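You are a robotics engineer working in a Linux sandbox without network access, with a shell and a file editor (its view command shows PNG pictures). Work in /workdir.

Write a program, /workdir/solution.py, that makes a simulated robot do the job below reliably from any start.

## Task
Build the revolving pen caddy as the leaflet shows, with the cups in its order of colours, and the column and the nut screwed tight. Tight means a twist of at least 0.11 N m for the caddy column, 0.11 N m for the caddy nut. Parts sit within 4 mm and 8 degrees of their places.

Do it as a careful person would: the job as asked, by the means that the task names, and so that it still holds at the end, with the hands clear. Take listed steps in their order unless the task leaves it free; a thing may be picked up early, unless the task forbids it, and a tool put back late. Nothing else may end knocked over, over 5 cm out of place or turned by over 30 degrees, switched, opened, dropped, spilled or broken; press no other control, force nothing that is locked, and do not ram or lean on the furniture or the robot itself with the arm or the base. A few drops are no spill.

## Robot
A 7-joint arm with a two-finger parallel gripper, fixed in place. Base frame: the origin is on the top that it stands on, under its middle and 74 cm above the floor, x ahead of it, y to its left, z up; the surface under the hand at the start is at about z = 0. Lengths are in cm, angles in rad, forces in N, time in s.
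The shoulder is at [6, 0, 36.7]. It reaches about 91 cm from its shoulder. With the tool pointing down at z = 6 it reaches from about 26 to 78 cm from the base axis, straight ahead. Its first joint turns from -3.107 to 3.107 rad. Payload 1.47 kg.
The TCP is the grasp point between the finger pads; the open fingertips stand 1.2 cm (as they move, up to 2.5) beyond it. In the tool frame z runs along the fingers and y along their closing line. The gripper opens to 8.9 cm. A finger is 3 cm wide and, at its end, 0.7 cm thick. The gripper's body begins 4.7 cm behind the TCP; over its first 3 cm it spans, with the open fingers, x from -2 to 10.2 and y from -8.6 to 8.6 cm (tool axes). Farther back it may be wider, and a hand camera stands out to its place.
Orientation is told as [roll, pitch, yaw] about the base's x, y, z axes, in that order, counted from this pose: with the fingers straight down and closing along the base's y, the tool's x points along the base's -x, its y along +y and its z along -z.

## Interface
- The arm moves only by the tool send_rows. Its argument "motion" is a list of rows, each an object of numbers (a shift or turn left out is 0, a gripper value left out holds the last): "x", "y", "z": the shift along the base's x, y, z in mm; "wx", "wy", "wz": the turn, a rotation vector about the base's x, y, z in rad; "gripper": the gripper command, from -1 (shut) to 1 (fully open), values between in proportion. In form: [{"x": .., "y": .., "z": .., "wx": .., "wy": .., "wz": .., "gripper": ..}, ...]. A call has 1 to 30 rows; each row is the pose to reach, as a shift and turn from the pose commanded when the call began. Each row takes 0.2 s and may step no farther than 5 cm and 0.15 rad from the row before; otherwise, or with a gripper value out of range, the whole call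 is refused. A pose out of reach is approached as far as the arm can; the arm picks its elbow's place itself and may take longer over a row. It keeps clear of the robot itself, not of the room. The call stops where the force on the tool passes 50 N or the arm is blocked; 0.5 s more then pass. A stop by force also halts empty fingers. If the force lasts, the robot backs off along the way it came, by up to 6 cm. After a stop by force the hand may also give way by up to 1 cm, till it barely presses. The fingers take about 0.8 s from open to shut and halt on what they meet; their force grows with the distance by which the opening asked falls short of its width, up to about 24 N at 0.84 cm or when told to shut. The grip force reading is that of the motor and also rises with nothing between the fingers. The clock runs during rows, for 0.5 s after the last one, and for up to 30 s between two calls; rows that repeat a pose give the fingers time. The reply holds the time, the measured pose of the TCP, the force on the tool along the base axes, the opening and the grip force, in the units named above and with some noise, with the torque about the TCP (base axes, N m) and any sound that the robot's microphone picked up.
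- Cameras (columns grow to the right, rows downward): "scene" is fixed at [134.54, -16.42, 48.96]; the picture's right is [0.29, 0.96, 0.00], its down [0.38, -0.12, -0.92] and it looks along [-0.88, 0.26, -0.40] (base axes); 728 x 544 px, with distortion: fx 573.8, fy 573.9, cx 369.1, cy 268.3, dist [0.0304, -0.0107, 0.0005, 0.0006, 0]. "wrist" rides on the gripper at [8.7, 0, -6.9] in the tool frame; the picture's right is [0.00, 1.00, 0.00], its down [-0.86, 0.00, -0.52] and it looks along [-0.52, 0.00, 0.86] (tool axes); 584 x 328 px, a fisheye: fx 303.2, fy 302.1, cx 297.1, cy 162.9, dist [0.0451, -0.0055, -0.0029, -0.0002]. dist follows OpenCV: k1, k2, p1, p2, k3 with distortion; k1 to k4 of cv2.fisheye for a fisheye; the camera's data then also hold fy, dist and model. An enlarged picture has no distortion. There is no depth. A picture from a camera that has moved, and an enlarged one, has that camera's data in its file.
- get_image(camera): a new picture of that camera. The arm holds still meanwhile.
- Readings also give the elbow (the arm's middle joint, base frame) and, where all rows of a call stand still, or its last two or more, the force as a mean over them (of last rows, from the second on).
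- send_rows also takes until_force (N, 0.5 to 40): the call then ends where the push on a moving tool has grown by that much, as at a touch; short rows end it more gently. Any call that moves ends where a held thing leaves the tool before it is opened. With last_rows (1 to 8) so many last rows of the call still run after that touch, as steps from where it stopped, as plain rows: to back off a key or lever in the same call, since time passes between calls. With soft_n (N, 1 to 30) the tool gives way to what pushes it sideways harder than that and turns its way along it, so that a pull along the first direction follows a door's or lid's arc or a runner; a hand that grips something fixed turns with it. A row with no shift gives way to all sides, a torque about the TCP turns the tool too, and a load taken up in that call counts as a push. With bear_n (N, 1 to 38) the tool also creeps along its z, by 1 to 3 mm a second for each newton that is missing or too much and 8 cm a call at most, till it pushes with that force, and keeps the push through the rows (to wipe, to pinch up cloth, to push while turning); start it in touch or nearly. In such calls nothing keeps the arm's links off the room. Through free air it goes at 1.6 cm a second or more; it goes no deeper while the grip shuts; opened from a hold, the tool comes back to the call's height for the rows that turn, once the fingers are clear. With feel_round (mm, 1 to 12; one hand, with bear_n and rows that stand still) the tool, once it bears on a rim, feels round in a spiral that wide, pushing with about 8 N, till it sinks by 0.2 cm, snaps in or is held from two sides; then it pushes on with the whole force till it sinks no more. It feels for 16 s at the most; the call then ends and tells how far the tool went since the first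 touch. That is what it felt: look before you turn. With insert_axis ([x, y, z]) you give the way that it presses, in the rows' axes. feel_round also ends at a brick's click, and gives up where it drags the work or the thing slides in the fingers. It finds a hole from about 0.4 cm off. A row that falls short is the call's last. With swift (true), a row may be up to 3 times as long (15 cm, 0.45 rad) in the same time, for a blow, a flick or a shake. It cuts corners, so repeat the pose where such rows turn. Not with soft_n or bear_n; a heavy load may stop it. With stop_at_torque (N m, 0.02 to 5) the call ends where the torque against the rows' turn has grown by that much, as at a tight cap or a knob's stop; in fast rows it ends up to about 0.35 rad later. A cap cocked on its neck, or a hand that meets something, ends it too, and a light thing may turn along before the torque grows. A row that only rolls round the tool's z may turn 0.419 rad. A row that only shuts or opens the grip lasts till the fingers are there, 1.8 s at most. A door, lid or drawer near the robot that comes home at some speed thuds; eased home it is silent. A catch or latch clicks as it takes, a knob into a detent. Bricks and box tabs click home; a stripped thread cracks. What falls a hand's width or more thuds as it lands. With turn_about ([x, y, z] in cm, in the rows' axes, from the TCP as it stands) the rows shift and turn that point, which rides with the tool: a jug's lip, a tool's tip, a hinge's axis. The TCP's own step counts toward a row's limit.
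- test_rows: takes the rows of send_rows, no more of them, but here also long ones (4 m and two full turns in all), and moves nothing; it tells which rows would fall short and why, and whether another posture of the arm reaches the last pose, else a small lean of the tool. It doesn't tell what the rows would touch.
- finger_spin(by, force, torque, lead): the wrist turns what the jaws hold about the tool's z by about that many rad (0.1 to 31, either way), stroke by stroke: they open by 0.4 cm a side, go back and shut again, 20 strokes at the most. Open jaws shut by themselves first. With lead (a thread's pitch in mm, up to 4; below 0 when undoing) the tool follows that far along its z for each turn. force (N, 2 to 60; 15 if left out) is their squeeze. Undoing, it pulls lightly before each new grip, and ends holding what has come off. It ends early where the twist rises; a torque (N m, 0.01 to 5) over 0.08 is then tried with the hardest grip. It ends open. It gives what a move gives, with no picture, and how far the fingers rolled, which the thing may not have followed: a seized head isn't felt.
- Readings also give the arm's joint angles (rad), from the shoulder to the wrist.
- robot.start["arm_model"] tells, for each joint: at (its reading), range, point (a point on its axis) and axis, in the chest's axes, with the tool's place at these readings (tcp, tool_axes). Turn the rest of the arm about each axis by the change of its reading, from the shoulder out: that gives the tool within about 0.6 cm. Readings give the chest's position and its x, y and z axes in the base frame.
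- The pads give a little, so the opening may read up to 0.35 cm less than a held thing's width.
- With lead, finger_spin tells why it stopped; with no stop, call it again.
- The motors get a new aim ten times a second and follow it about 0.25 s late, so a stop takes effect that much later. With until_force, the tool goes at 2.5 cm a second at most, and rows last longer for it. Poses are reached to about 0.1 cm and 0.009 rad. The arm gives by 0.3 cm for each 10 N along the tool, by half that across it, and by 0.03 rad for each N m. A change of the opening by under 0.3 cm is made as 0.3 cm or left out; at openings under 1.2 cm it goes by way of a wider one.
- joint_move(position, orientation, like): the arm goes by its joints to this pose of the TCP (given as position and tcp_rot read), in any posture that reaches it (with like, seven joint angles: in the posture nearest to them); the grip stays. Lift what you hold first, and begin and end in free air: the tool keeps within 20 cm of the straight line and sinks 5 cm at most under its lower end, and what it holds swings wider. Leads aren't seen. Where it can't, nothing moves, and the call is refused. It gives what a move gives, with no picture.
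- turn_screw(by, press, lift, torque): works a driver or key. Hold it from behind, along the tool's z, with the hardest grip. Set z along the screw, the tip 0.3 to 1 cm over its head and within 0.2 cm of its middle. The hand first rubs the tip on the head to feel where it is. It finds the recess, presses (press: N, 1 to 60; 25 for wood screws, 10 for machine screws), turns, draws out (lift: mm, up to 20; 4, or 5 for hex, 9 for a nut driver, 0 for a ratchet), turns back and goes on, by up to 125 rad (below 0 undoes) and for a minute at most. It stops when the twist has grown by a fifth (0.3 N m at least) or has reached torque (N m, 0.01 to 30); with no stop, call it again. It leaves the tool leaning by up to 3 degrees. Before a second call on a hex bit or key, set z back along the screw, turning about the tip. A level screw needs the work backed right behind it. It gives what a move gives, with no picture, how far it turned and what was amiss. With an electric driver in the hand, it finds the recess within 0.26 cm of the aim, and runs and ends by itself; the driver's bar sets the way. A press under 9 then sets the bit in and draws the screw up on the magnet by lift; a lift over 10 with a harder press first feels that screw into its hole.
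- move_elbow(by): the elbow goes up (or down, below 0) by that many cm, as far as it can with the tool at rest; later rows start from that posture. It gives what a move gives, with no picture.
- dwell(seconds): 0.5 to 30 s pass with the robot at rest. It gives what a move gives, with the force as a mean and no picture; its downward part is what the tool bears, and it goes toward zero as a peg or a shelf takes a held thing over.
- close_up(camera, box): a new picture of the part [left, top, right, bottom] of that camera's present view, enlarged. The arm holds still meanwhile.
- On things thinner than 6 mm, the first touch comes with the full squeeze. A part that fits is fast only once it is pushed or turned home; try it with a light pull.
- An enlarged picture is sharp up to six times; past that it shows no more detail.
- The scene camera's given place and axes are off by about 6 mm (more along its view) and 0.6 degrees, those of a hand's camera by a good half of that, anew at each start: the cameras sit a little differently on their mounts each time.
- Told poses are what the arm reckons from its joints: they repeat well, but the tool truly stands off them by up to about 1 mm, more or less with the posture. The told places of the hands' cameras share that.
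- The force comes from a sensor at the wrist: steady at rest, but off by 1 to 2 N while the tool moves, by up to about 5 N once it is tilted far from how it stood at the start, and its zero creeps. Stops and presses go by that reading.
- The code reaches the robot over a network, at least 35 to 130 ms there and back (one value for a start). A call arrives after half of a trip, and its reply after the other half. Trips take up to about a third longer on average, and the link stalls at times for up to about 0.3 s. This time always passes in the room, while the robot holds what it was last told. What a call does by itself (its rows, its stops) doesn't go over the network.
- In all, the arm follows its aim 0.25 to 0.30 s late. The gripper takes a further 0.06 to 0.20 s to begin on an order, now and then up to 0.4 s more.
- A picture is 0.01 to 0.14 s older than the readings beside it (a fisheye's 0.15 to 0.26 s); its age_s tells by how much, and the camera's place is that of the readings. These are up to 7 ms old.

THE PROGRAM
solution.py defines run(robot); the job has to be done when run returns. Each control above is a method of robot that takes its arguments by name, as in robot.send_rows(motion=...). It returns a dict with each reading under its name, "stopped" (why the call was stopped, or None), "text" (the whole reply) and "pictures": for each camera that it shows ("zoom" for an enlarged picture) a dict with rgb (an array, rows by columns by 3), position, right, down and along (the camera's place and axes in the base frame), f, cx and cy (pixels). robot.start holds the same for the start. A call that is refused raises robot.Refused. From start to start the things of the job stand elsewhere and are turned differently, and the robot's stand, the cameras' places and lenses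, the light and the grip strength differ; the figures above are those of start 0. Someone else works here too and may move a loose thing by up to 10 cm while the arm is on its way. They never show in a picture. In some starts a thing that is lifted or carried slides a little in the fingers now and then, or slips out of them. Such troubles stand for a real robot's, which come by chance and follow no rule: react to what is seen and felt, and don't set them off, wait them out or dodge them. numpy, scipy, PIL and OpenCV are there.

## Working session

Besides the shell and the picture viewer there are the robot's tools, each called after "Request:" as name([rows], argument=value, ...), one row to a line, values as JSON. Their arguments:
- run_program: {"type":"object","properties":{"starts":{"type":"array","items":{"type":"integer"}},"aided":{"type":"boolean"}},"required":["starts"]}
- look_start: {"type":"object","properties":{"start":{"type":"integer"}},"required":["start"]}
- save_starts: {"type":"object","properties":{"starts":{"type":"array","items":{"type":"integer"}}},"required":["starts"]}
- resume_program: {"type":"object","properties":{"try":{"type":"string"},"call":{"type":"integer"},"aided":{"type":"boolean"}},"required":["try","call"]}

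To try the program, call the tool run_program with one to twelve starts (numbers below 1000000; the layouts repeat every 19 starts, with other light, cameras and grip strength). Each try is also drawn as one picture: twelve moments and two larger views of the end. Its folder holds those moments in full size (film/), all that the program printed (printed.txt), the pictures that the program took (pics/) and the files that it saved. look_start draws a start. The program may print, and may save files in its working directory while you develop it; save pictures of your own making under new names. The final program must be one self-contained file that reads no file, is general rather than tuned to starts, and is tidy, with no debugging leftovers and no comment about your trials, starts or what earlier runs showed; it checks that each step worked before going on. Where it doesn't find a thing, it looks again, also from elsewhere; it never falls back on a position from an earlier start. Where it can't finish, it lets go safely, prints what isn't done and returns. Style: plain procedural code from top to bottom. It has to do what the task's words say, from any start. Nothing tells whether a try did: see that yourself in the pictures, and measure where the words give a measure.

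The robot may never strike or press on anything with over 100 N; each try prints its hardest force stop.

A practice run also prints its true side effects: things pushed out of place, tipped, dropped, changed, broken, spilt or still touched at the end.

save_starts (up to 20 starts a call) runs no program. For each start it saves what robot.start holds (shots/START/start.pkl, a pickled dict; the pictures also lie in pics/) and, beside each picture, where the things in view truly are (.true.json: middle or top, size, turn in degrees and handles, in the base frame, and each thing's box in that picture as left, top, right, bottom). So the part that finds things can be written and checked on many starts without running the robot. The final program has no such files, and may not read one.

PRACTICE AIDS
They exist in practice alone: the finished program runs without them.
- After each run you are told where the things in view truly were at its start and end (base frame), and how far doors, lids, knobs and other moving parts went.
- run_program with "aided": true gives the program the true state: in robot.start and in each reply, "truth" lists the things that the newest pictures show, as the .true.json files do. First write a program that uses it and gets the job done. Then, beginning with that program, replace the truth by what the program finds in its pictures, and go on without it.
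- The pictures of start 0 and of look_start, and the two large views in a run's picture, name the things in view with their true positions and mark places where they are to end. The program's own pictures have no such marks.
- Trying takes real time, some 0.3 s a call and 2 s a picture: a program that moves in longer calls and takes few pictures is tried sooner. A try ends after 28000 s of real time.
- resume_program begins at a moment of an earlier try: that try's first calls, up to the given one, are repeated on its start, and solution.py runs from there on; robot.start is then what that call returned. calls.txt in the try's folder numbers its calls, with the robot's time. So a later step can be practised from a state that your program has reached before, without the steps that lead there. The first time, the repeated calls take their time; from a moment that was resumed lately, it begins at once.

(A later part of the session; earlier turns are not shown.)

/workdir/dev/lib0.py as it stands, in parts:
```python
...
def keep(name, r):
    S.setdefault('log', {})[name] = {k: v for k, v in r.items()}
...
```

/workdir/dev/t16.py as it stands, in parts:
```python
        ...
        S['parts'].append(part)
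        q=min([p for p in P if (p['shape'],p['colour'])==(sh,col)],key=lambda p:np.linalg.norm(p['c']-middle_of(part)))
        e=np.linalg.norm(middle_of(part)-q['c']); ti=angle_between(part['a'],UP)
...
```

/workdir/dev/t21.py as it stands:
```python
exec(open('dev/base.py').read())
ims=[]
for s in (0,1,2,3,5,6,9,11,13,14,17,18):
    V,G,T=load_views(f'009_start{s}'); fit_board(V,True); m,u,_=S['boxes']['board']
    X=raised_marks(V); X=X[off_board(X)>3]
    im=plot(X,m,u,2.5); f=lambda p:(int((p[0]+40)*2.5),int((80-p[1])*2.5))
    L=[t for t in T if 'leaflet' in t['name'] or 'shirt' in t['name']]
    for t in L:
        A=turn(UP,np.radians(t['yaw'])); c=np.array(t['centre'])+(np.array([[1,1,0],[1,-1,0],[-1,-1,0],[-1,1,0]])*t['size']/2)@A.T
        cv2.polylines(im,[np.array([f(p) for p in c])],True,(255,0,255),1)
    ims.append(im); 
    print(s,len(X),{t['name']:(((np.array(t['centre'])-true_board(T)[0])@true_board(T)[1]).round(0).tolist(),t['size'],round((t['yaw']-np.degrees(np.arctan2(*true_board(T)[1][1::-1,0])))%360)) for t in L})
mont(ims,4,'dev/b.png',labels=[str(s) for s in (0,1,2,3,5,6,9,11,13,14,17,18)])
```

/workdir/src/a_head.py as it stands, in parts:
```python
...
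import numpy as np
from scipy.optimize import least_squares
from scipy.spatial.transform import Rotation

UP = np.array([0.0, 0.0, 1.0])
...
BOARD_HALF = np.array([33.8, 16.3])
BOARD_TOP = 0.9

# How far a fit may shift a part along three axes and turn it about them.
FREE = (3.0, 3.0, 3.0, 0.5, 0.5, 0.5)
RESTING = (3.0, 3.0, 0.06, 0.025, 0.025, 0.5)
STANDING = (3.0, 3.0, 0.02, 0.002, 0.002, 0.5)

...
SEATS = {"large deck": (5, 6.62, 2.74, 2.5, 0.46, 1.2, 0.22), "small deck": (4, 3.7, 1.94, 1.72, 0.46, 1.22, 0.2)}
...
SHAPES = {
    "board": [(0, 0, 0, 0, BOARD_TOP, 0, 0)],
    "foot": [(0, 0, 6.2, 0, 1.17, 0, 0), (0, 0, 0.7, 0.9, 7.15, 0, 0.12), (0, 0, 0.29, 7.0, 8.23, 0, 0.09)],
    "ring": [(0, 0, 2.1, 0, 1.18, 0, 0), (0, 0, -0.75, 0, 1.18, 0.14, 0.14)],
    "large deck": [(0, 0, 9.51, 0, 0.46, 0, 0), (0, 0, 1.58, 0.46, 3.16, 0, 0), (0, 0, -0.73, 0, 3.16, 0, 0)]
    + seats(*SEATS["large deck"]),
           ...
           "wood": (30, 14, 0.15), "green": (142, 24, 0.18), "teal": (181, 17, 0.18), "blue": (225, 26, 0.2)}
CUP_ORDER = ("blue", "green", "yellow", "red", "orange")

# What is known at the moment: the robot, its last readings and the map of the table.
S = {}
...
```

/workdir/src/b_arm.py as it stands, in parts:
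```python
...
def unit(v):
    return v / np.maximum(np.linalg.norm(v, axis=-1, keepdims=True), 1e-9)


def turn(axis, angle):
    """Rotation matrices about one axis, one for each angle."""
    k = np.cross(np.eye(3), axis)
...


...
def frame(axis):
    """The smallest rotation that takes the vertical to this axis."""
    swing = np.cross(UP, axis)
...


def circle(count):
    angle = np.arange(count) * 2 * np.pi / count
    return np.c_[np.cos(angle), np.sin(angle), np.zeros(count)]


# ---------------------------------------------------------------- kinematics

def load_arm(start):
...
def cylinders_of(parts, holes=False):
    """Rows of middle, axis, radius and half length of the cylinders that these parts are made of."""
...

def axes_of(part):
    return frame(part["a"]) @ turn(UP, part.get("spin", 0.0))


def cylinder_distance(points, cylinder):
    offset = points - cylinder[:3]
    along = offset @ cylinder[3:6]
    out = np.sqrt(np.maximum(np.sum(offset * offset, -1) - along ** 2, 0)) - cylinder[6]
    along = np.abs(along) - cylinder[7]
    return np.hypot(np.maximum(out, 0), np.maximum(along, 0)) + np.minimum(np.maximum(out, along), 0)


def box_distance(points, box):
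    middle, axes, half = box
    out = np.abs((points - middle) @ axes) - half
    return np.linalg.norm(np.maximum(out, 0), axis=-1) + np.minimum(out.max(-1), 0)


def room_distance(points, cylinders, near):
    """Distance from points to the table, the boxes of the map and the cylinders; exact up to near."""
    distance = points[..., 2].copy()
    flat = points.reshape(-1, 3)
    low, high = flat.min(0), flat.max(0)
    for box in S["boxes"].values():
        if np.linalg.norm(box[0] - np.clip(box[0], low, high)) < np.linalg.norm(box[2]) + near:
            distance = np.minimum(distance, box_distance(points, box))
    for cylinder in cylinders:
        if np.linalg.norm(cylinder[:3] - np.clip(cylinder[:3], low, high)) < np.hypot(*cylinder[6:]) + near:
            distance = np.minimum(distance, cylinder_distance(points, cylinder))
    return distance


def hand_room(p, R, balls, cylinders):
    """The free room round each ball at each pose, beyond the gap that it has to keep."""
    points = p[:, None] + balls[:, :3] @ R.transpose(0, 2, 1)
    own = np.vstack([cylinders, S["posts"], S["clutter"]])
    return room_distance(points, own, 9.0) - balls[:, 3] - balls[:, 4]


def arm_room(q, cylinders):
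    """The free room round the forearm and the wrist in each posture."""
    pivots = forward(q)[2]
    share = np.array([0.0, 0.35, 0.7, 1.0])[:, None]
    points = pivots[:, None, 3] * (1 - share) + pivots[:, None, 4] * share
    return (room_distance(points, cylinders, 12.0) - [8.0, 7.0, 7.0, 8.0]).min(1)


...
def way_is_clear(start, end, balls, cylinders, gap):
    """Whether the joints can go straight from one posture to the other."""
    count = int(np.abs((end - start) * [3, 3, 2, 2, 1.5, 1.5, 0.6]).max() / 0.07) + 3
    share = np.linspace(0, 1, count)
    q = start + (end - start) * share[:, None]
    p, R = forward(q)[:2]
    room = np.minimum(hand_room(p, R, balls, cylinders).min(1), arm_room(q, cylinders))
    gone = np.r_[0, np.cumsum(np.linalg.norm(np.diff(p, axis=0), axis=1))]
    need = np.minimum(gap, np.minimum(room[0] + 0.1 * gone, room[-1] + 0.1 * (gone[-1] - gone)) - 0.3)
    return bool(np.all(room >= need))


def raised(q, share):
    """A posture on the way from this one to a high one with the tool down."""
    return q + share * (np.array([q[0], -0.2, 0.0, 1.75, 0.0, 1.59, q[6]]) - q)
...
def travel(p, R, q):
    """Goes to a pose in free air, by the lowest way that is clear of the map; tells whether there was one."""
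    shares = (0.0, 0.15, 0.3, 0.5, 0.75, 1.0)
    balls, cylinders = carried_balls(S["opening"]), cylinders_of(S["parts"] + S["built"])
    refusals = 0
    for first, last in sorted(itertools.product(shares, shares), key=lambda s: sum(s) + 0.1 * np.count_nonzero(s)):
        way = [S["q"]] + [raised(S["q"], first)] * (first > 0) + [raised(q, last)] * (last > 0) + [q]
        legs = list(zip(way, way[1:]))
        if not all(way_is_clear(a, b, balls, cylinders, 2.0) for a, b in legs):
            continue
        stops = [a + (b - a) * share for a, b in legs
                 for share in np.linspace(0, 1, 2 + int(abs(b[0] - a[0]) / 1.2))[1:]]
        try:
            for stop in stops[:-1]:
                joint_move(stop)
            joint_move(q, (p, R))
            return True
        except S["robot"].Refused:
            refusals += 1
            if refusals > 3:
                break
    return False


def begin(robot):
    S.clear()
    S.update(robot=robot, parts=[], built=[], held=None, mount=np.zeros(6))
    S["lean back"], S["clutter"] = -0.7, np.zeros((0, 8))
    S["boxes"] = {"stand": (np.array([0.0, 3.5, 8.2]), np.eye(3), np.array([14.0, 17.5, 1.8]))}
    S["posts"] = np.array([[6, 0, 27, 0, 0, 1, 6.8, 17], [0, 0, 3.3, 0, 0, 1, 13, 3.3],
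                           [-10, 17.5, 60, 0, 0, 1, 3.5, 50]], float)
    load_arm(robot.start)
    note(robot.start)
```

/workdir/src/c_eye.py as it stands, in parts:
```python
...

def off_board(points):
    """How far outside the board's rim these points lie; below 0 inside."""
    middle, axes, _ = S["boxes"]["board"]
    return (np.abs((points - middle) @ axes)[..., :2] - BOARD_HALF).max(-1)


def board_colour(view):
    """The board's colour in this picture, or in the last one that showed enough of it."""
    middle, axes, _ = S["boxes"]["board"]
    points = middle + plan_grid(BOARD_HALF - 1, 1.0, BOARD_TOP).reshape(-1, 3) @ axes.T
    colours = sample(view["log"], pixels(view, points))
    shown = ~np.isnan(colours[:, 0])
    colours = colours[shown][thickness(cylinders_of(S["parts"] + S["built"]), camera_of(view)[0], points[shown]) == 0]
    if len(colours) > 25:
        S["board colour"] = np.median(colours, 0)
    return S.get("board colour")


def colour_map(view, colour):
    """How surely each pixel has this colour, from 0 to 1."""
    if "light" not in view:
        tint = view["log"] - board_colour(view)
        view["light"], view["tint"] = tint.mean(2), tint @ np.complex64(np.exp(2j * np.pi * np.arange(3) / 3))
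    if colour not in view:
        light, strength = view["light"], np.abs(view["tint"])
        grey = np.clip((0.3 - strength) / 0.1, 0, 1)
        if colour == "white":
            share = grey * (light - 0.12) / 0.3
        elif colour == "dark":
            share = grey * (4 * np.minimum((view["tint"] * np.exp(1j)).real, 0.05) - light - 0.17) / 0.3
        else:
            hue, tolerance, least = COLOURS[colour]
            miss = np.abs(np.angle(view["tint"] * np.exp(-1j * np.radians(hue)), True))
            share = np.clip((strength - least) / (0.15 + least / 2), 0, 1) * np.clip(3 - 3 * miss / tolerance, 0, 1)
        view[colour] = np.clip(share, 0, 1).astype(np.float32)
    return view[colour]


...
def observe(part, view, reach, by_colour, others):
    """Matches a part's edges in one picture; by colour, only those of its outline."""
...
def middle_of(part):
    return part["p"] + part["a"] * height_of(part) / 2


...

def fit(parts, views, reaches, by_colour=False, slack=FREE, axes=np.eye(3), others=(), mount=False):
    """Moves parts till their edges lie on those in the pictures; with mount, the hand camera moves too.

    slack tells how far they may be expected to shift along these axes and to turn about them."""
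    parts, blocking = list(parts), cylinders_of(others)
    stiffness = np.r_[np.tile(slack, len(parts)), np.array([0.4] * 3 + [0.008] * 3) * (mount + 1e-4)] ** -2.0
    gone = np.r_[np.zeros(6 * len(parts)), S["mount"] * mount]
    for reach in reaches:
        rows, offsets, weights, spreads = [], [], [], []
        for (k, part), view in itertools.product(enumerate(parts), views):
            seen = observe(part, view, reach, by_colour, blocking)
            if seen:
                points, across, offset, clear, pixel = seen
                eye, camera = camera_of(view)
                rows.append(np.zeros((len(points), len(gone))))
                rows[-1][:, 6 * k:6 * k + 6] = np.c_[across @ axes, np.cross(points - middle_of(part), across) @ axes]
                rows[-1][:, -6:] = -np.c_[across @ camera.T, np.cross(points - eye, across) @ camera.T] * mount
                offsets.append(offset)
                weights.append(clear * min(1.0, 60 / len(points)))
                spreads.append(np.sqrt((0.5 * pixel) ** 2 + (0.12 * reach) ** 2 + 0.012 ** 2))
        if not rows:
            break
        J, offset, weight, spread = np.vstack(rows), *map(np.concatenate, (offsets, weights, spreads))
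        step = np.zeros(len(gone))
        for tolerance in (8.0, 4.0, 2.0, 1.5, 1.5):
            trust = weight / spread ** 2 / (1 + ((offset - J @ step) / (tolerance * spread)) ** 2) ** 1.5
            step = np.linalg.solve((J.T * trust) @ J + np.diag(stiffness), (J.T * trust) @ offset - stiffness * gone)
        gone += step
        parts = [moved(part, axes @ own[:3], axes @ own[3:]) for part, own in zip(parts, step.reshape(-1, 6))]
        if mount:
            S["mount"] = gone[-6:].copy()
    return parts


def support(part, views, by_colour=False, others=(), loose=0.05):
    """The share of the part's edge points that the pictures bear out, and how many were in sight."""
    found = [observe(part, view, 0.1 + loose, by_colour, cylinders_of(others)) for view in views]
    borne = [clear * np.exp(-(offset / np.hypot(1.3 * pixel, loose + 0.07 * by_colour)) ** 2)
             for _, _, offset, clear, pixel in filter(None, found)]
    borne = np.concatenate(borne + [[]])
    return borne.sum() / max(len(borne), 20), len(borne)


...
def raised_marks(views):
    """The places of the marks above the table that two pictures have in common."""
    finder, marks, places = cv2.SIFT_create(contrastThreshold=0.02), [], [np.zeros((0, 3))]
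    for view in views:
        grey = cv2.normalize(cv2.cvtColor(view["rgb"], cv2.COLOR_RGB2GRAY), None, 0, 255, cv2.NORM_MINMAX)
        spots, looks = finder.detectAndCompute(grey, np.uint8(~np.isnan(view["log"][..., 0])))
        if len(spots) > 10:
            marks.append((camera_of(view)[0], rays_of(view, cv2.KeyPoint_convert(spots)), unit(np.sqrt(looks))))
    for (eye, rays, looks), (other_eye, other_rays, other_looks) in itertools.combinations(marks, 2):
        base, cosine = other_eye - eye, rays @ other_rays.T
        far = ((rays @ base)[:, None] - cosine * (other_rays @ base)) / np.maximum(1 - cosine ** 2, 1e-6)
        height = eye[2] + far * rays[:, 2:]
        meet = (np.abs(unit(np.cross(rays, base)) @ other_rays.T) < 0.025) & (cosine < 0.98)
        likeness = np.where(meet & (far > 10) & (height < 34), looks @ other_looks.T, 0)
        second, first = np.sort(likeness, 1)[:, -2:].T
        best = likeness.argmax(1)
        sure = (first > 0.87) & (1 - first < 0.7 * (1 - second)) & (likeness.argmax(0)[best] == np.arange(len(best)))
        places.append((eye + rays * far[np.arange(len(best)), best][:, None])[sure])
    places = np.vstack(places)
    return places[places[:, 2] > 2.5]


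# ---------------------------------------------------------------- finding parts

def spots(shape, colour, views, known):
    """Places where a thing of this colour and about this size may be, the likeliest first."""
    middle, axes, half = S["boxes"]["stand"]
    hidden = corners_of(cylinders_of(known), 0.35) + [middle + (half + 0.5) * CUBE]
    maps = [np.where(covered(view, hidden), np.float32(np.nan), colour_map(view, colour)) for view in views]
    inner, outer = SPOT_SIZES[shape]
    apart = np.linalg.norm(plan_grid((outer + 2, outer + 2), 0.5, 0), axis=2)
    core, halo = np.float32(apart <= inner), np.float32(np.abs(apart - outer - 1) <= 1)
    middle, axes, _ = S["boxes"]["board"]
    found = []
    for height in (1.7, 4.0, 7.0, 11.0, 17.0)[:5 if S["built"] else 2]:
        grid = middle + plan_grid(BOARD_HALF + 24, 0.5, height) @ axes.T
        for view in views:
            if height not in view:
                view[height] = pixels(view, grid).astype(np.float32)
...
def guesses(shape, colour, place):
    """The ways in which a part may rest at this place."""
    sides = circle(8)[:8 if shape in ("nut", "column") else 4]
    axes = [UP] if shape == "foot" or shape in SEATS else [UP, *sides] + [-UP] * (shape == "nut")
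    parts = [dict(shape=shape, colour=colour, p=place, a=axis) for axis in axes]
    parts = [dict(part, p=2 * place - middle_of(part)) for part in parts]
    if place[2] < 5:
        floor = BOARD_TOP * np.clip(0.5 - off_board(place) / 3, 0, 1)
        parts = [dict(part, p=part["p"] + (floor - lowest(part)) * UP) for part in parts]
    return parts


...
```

```bash
cd /workdir && python - <<'E'
s=open('src/c_eye.py').read()
s=s.replace('''    axes = [UP] if shape == "foot" or shape in SEATS else [UP, *sides] + [-UP] * (shape == "nut")
''','''    axes = [UP] if shape == "foot" or shape in SEATS else [UP, *sides] + [-UP] * (shape == "nut")
    if abs(off_board(place)) < 2.5:
        axes.append(unit(UP + 0.45 * circle(24)[np.argmax(off_board(place + circle(24)))]))
''')
open('src/c_eye.py','w').write(s)
E
sed -i "s/t\['yaw'\]/t.get('yaw',0)/g" dev/t21.py; python dev/t16.py 18 2 9 & python dev/t21.py; wait
```

```text
18 foot 0.67 [-0.07 -0.02  0.06]
 cupb 0.68; cupg 0.55; cupy 0.49; cupr 0.55; cupo 0.62; rinb 0.65; pott 0.59; pott 0.58; pott 0.63; pott 0.55; larw 0.57; smaw 0.55; colb 0.64; nutd 0.64;
   close: collar 0.87 e0.15 t31/31; cup 0.81 e0.13 t90/90; nut 0.71 e0.08 t99/99;
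2 foot 0.69 [-0.   -0.06  0.03]
 cupb 0.71; cupg 0.40 e2.6 t85/0 <<<; cupy 0.67; cupr 0.56; cupo 0.66; rinb 0.67; pott 0.68; pott 0.62; pott 0.62; pott 0.67; larw 0.60; smaw 0.61; colb 0.67; nutd 0.66;
   close: collar 0.88 e0.16 t24/24; pot 0.85 e0.12 t22/23; nut 0.69 e0.09 t90/90;
9 foot 0.71 [-0.04 -0.05  0.08]
 cupb 0.53; cupg 0.55; cupy 0.70; cupr 0.53; cupo 0.56; rinb 0.75; pott 0.66; pott 0.73; pott 0.68; pott 0.63; larw 0.64; smaw 0.63; colb 0.75; nutd 0.57;
   close: collar 0.87 e0.15 t22/22; pot 0.78 e0.11 t90/90; pot 0.77 e0.17 t90/90; nut 0.61 e0.11 t90/90;Traceback (most recent call last):
  File "/workdir/dev/t21.py", line 9, in <module>
    A=turn(UP,np.radians(t.get('yaw',0))); c=np.array(t['centre'])+(np.array([[1,1,0],[1,-1,0],[-1,-1,0],[-1,1,0]])*t['size']/2)@A.T
                                                                                                                    ~^^^^^^^^
KeyError: 'size'
```

```bash
cd /workdir && sed -i "s/L=\[t for t in T if 'leaflet' in t\['name'\] or 'shirt' in t\['name'\]\]/L=[t for t in T if ('leaflet' in t['name'] or 'shirt' in t['name']) and 'size' in t]/" dev/t21.py; python dev/t21.py
```

```text
0 680 {}
1 808 {'leaflet': ([34.0, 32.0, 13.0], [42.0, 19.3, 26.5], 351)}
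2 503 {}
3 958 {'leaflet': ([26.0, 34.0, 13.0], [42.0, 19.3, 26.5], 15)}
5 198 {'leaflet': ([54.0, 22.0, 13.0], [42.0, 19.3, 26.5], 345)}
6 586 {'leaflet': ([25.0, 36.0, 13.0], [42.0, 19.3, 26.5], 357)}
9 200 {'leaflet': ([25.0, 37.0, 13.0], [42.0, 19.3, 26.5], 16)}
11 234 {'leaflet': ([42.0, 27.0, 13.0], [42.0, 19.3, 26.5], 1)}
13 148 {'leaflet': ([49.0, 33.0, 13.0], [42.0, 19.3, 26.5], 3)}
14 155 {}
17 389 {'leaflet': ([27.0, 32.0, 13.0], [42.0, 19.3, 26.5], 359)}
18 270 {'leaflet': ([35.0, 33.0, 13.0], [42.0, 19.3, 26.5], 359)}
```

View /workdir/dev/b.png

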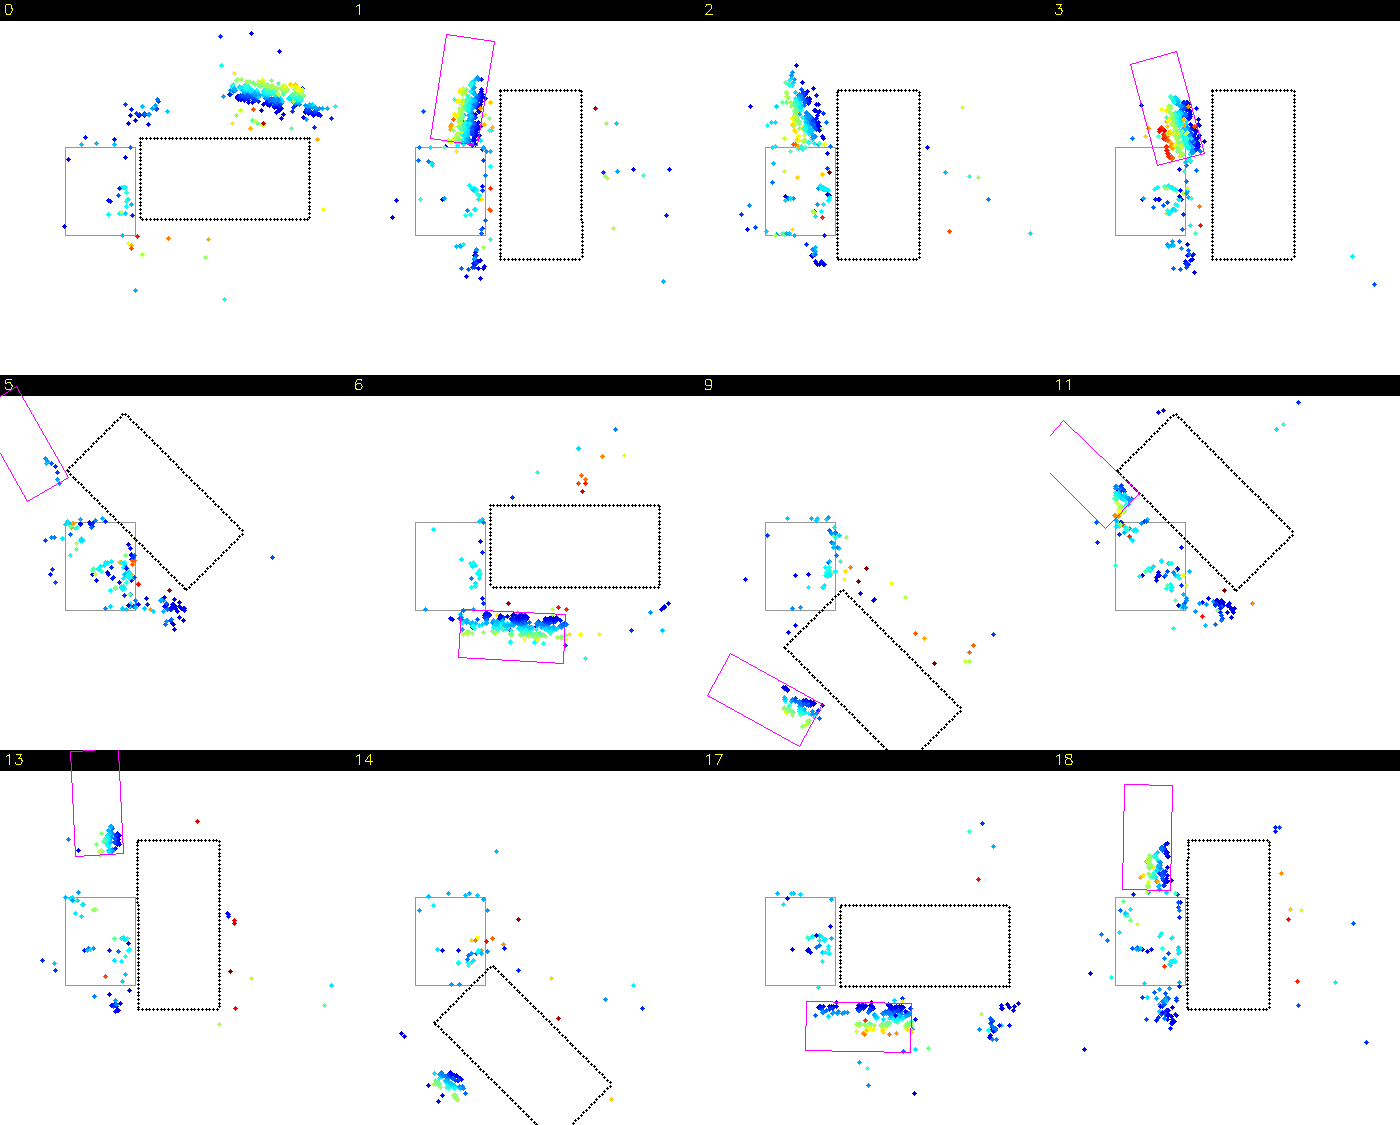

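```bash
cd /workdir
python - <<'E'
s=open('src/a_head.py').read()
s=s.replace("from scipy.optimize import least_squares\n","from scipy.ndimage import distance_transform_edt\n")
s=s.replace("BOARD_TOP = 0.9\n","""BOARD_TOP = 0.9
MAP_CORNER = np.array([-70.0, -100.0, 0.0])
MAP_CELLS = np.array([180, 200, 45])
RISE = 8.5
TWIST = 0.16
""")
s=s.replace('''CUP_ORDER = ("blue", "green", "yellow", "red", "orange")
''','''
# Where the pads may squeeze each shape: the radius there, and the lowest and highest level.
GRIP_ZONES = {"ring": (2.1, 0, 1.18), "large deck": (1.58, 1.3, 3.16), "collar": (1.39, 0, 0.98),
              "column": (1.1, 3.0, 7.6), "cup": (2.4, 2.5, 8.0), "small deck": (1.09, 1.3, 2.38),
              "nut": (1.52, 2.0, 3.4), "pot": (1.6, 0.2, 2.98)}

# The leaflet's steps: shape, colour, level in the caddy, how deep it goes over or into what takes it, and its seat.
CUP_ORDER = ("blue", "green", "yellow", "red", "orange")
STEPS = [("foot", "dark", 0.0, 0.0, None), ("ring", "blue", 1.6, 6.63, None), ("large deck", "white", 2.8, 5.43, None),
         ("collar", "brass", 6.0, 2.23, None), ("column", "steel", 7.2, 1.03, None),
         *[("cup", colour, 3.26, 0.74, seat) for seat, colour in enumerate(CUP_ORDER)],
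         ("small deck", "white", 14.8, 3.4, None), ("nut", "dark", 17.2, 1.0, None),
         *[("pot", "teal", 15.26, 0.76, seat) for seat in range(4)]]
DECK_OF = {"cup": "large deck", "pot": "small deck"}
SCREWED = ("column", "nut")
''')
open('src/a_head.py','w').write(s)

s=open('src/b_arm.py').read()
s=s.replace('''def circle(count):''','''def turn_between(R, other):
    return np.degrees(Rotation.from_matrix(other @ R.T).magnitude())


def circle(count):''')
# parts section
s=s.replace('''def axes_of(part):
    return frame(part["a"]) @ turn(UP, part.get("spin", 0.0))


''','')
s=s.replace('''# ---------------------------------------------------------------- kinematics
''','''def axes_of(part):
    return frame(part["a"]) @ turn(UP, part.get("spin", 0.0))


def posed(part, p, axes):
    level = frame(axes[:, 2]).T @ axes[:, 0]
    return dict(part, p=p, a=axes[:, 2], spin=np.arctan2(level[1], level[0]))


def height_of(part):
    return max(cylinder[4] for cylinder in SHAPES[part["shape"]])


def radius_of(part):
    return max(cylinder[2] for cylinder in SHAPES[part["shape"]])


def middle_of(part):
    return part["p"] + part["a"] * height_of(part) / 2


def moved(part, shift, spin):
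    """The part shifted, and turned about its middle."""
    axes = Rotation.from_rotvec(spin).as_matrix() @ axes_of(part)
    return posed(part, middle_of(part) + shift - axes[:, 2] * height_of(part) / 2, axes)


def flipped(part):
    return dict(part, p=2 * middle_of(part) - part["p"], a=-part["a"])


def in_room(held):
    """Where a part is, given its pose in the tool frame."""
    return posed(held, S["p"] + S["R"] @ held["p"], S["R"] @ axes_of(held))


def in_tool(part):
    return posed(part, (part["p"] - S["p"]) @ S["R"], S["R"].T @ axes_of(part))


def name_of(part):
    return (part["colour"] + " ") * (part["shape"] == "cup") + part["shape"]


# ---------------------------------------------------------------- kinematics
''')
s=s.replace('''    distance = points[..., 2].copy()
''','''    cells = np.clip((points - MAP_CORNER + 0.5).astype(int), 0, MAP_CELLS - 1)
    distance = np.minimum(points[..., 2], S["clutter"][cells[..., 0], cells[..., 1], cells[..., 2]])
''')
a=s.index('def hand_room('); b=s.index('def arm_room(')
s=s[:a]+'''def off_board(points):
    """How far outside the board's rim these points lie; below 0 inside."""
    middle, axes, _ = S["boxes"]["board"]
    return (np.abs((points - middle) @ axes)[..., :2] - BOARD_HALF).max(-1)


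def off_board_direction(place):
    return circle(24)[np.argmax(off_board(place + circle(24)))]


def hand_room(p, R, balls, cylinders):
    """The free room round each ball at each pose, beyond the gap that it has to keep."""
    points = p[:, None] + balls[:, :3] @ R.transpose(0, 2, 1)
    return room_distance(points, np.vstack([cylinders, S["posts"]]), 9.0) - balls[:, 3] - balls[:, 4]


def funnel_room(p, R, balls):
    """How far each ball is within the space known to be free of other things: high up, or in a funnel over the board."""
    points = p[:, None] + balls[:, :3] @ R.transpose(0, 2, 1)
    room = points[..., 2] - 29
    if "board" in S["boxes"]:
        room = np.maximum(room, np.minimum(0.57 * points[..., 2] - 0.82 * off_board(points), points[..., 2] - S["unmapped"]))
    return room - balls[:, 3]


'''+s[b:]
s=s.replace('''    gone = np.r_[0, np.cumsum(np.linalg.norm(np.diff(p, axis=0), axis=1))]
    need = np.minimum(gap, np.minimum(room[0] + 0.1 * gone, room[-1] + 0.1 * (gone[-1] - gone)) - 0.3)
    return bool(np.all(room >= need))
''','''    gone = np.r_[0, np.cumsum(np.linalg.norm(np.diff(p, axis=0), axis=1))]
    for free, wanted, grace in ((room, gap, 0.3), (funnel_room(p, R, balls).min(1), 0.0, 1.0)):
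        near_ends = np.minimum(free[0] + 0.1 * gone, free[-1] + 0.1 * (gone[-1] - gone)) - grace
        if np.any(free < np.minimum(wanted, near_ends)):
            return False
    return True
''')
s=s.replace('''    S.update(robot=robot, parts=[], built=[], held=None, mount=np.zeros(6))
    S["lean back"], S["clutter"] = -0.7, np.zeros((0, 8))
''','''    S.update(robot=robot, parts=[], built=[], held=None, mount=np.zeros(6), unmapped=13.0, shunned=[], spins={})
    S["lean back"], S["clutter"] = -0.72, np.full(MAP_CELLS, 99.0)
''')
s=s.replace('''            if refusals > 3:
                break
    return False
''','''            if refusals > 3:
                break
    S["shunned"].append(q)
    return False
''')
open('src/b_arm.py','w').write(s)

s=open('src/c_eye.py').read()
import re
def drop(s,name):
    a=s.index('def '+name+'('); b=s.index('\n\n\n',a)+3
    return s[:a]+s[b:]
for n in ('off_board','middle_of','height_of','moved','flipped'): s=drop(s,n)
s=s.replace("0.45 * circle(24)[np.argmax(off_board(place + circle(24)))]","0.45 * off_board_direction(place)")
s=s.replace('''others=(), mount=False):
    """Moves parts till their edges lie on those in the pictures; with mount, the hand camera moves too.

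    slack tells how far they may be expected to shift along these axes and to turn about them."""''','''others=(), mount=False):
    """Moves parts till their edges lie on those in the pictures; with mount, the hand camera moves too.

    All parts shift as one.  slack tells how far they may be expected to shift along these axes and to turn about them."""''')
s=s.replace('''    stiffness = np.r_[np.tile(slack, len(parts)), np.array([0.4] * 3 + [0.008] * 3) * (mount + 1e-4)] ** -2.0
    gone = np.r_[np.zeros(6 * len(parts)), S["mount"] * mount]
''','''    stiffness = np.r_[slack[:3], np.tile(slack[3:], len(parts)), np.repeat([0.4, 0.008], 3)] ** -2.0
    gone = np.r_[np.zeros(3 + 3 * len(parts)), S["mount"] * mount]
''')
s=s.replace('''                rows[-1][:, 6 * k:6 * k + 6] = np.c_[across @ axes, np.cross(points - middle_of(part), across) @ axes]
''','''                rows[-1][:, :3] = across @ axes
                rows[-1][:, 3 * k + 3:3 * k + 6] = np.cross(points - middle_of(part), across) @ axes
''')
s=s.replace('''[moved(part, axes @ own[:3], axes @ own[3:]) for part, own in zip(parts, step.reshape(-1, 6))]''','''[moved(part, axes @ step[:3], axes @ spin) for part, spin in zip(parts, step[3:].reshape(-1, 3))]''')
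s=s.replace('''    parts, blocking = list(parts), cylinders_of(others)
''','''    parts = list(parts)
''')
s=s.replace('''            seen = observe(part, view, reach, by_colour, blocking)
''','''            seen = observe(part, view, reach, by_colour, cylinders_of([*others, *parts[:k], *parts[k + 1:]], True))
''')
s=s.replace("by_colour, cylinders_of(others)) for view in views]","by_colour, cylinders_of(others, True)) for view in views]")
s=s.replace('''        if colour == "white":''','''        if colour in ("white", "steel"):''')
s=s.replace('''    return places[places[:, 2] > 2.5]
''','''    return places[places[:, 2] > 2.5]


def map_clutter(views):
    """Maps what stands beside the board.  Whatever may rise behind it counts as taken, too."""
    marks = raised_marks(views)
    marks = marks[(off_board(marks) > 1) & (box_distance(marks * [1, 1, 0] + 8 * UP, S["boxes"]["stand"]) > 2.5)]
    for cylinder in cylinders_of(S["parts"]):
        marks = marks[cylinder_distance(marks, cylinder) > 3]
    marks = marks[np.sum(np.linalg.norm(marks[:, None] - marks, axis=2) < 3.5, 1) > 5]
    free = np.ones(MAP_CELLS, bool)
    for mark in marks[off_board(marks) > 0.4 * marks[:, 2]]:
        for behind in range(0, 20, 2):
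            place = mark + behind * (off_board_direction(mark) + 1.4 * UP)
            x, y, z = np.clip((place - MAP_CORNER + 0.5).astype(int), 0, MAP_CELLS - 1)
            free[x, y, :min(z, 27) + 1] = False
    if not free.all():
        S["clutter"] = distance_transform_edt(free) - 1.5
''')
open('src/c_eye.py','w').write(s)
E
grep -n "def thickness" -A 13 src/c_eye.py | head -5
```

```text
137:def thickness(cylinders, eye, points, beyond=0.0):
138-    """How much material lies on the rays from the eye to the points, and so far beyond them."""
139-    length = np.linalg.norm(points - eye, axis=-1, keepdims=True)
140-    rays, start, axis = (points - eye) / length, eye - cylinders[:, :3], cylinders[:, 3:6]
141-    climb, level = rays @ axis.T + 1e-9, np.sum(start * axis, 1)
```

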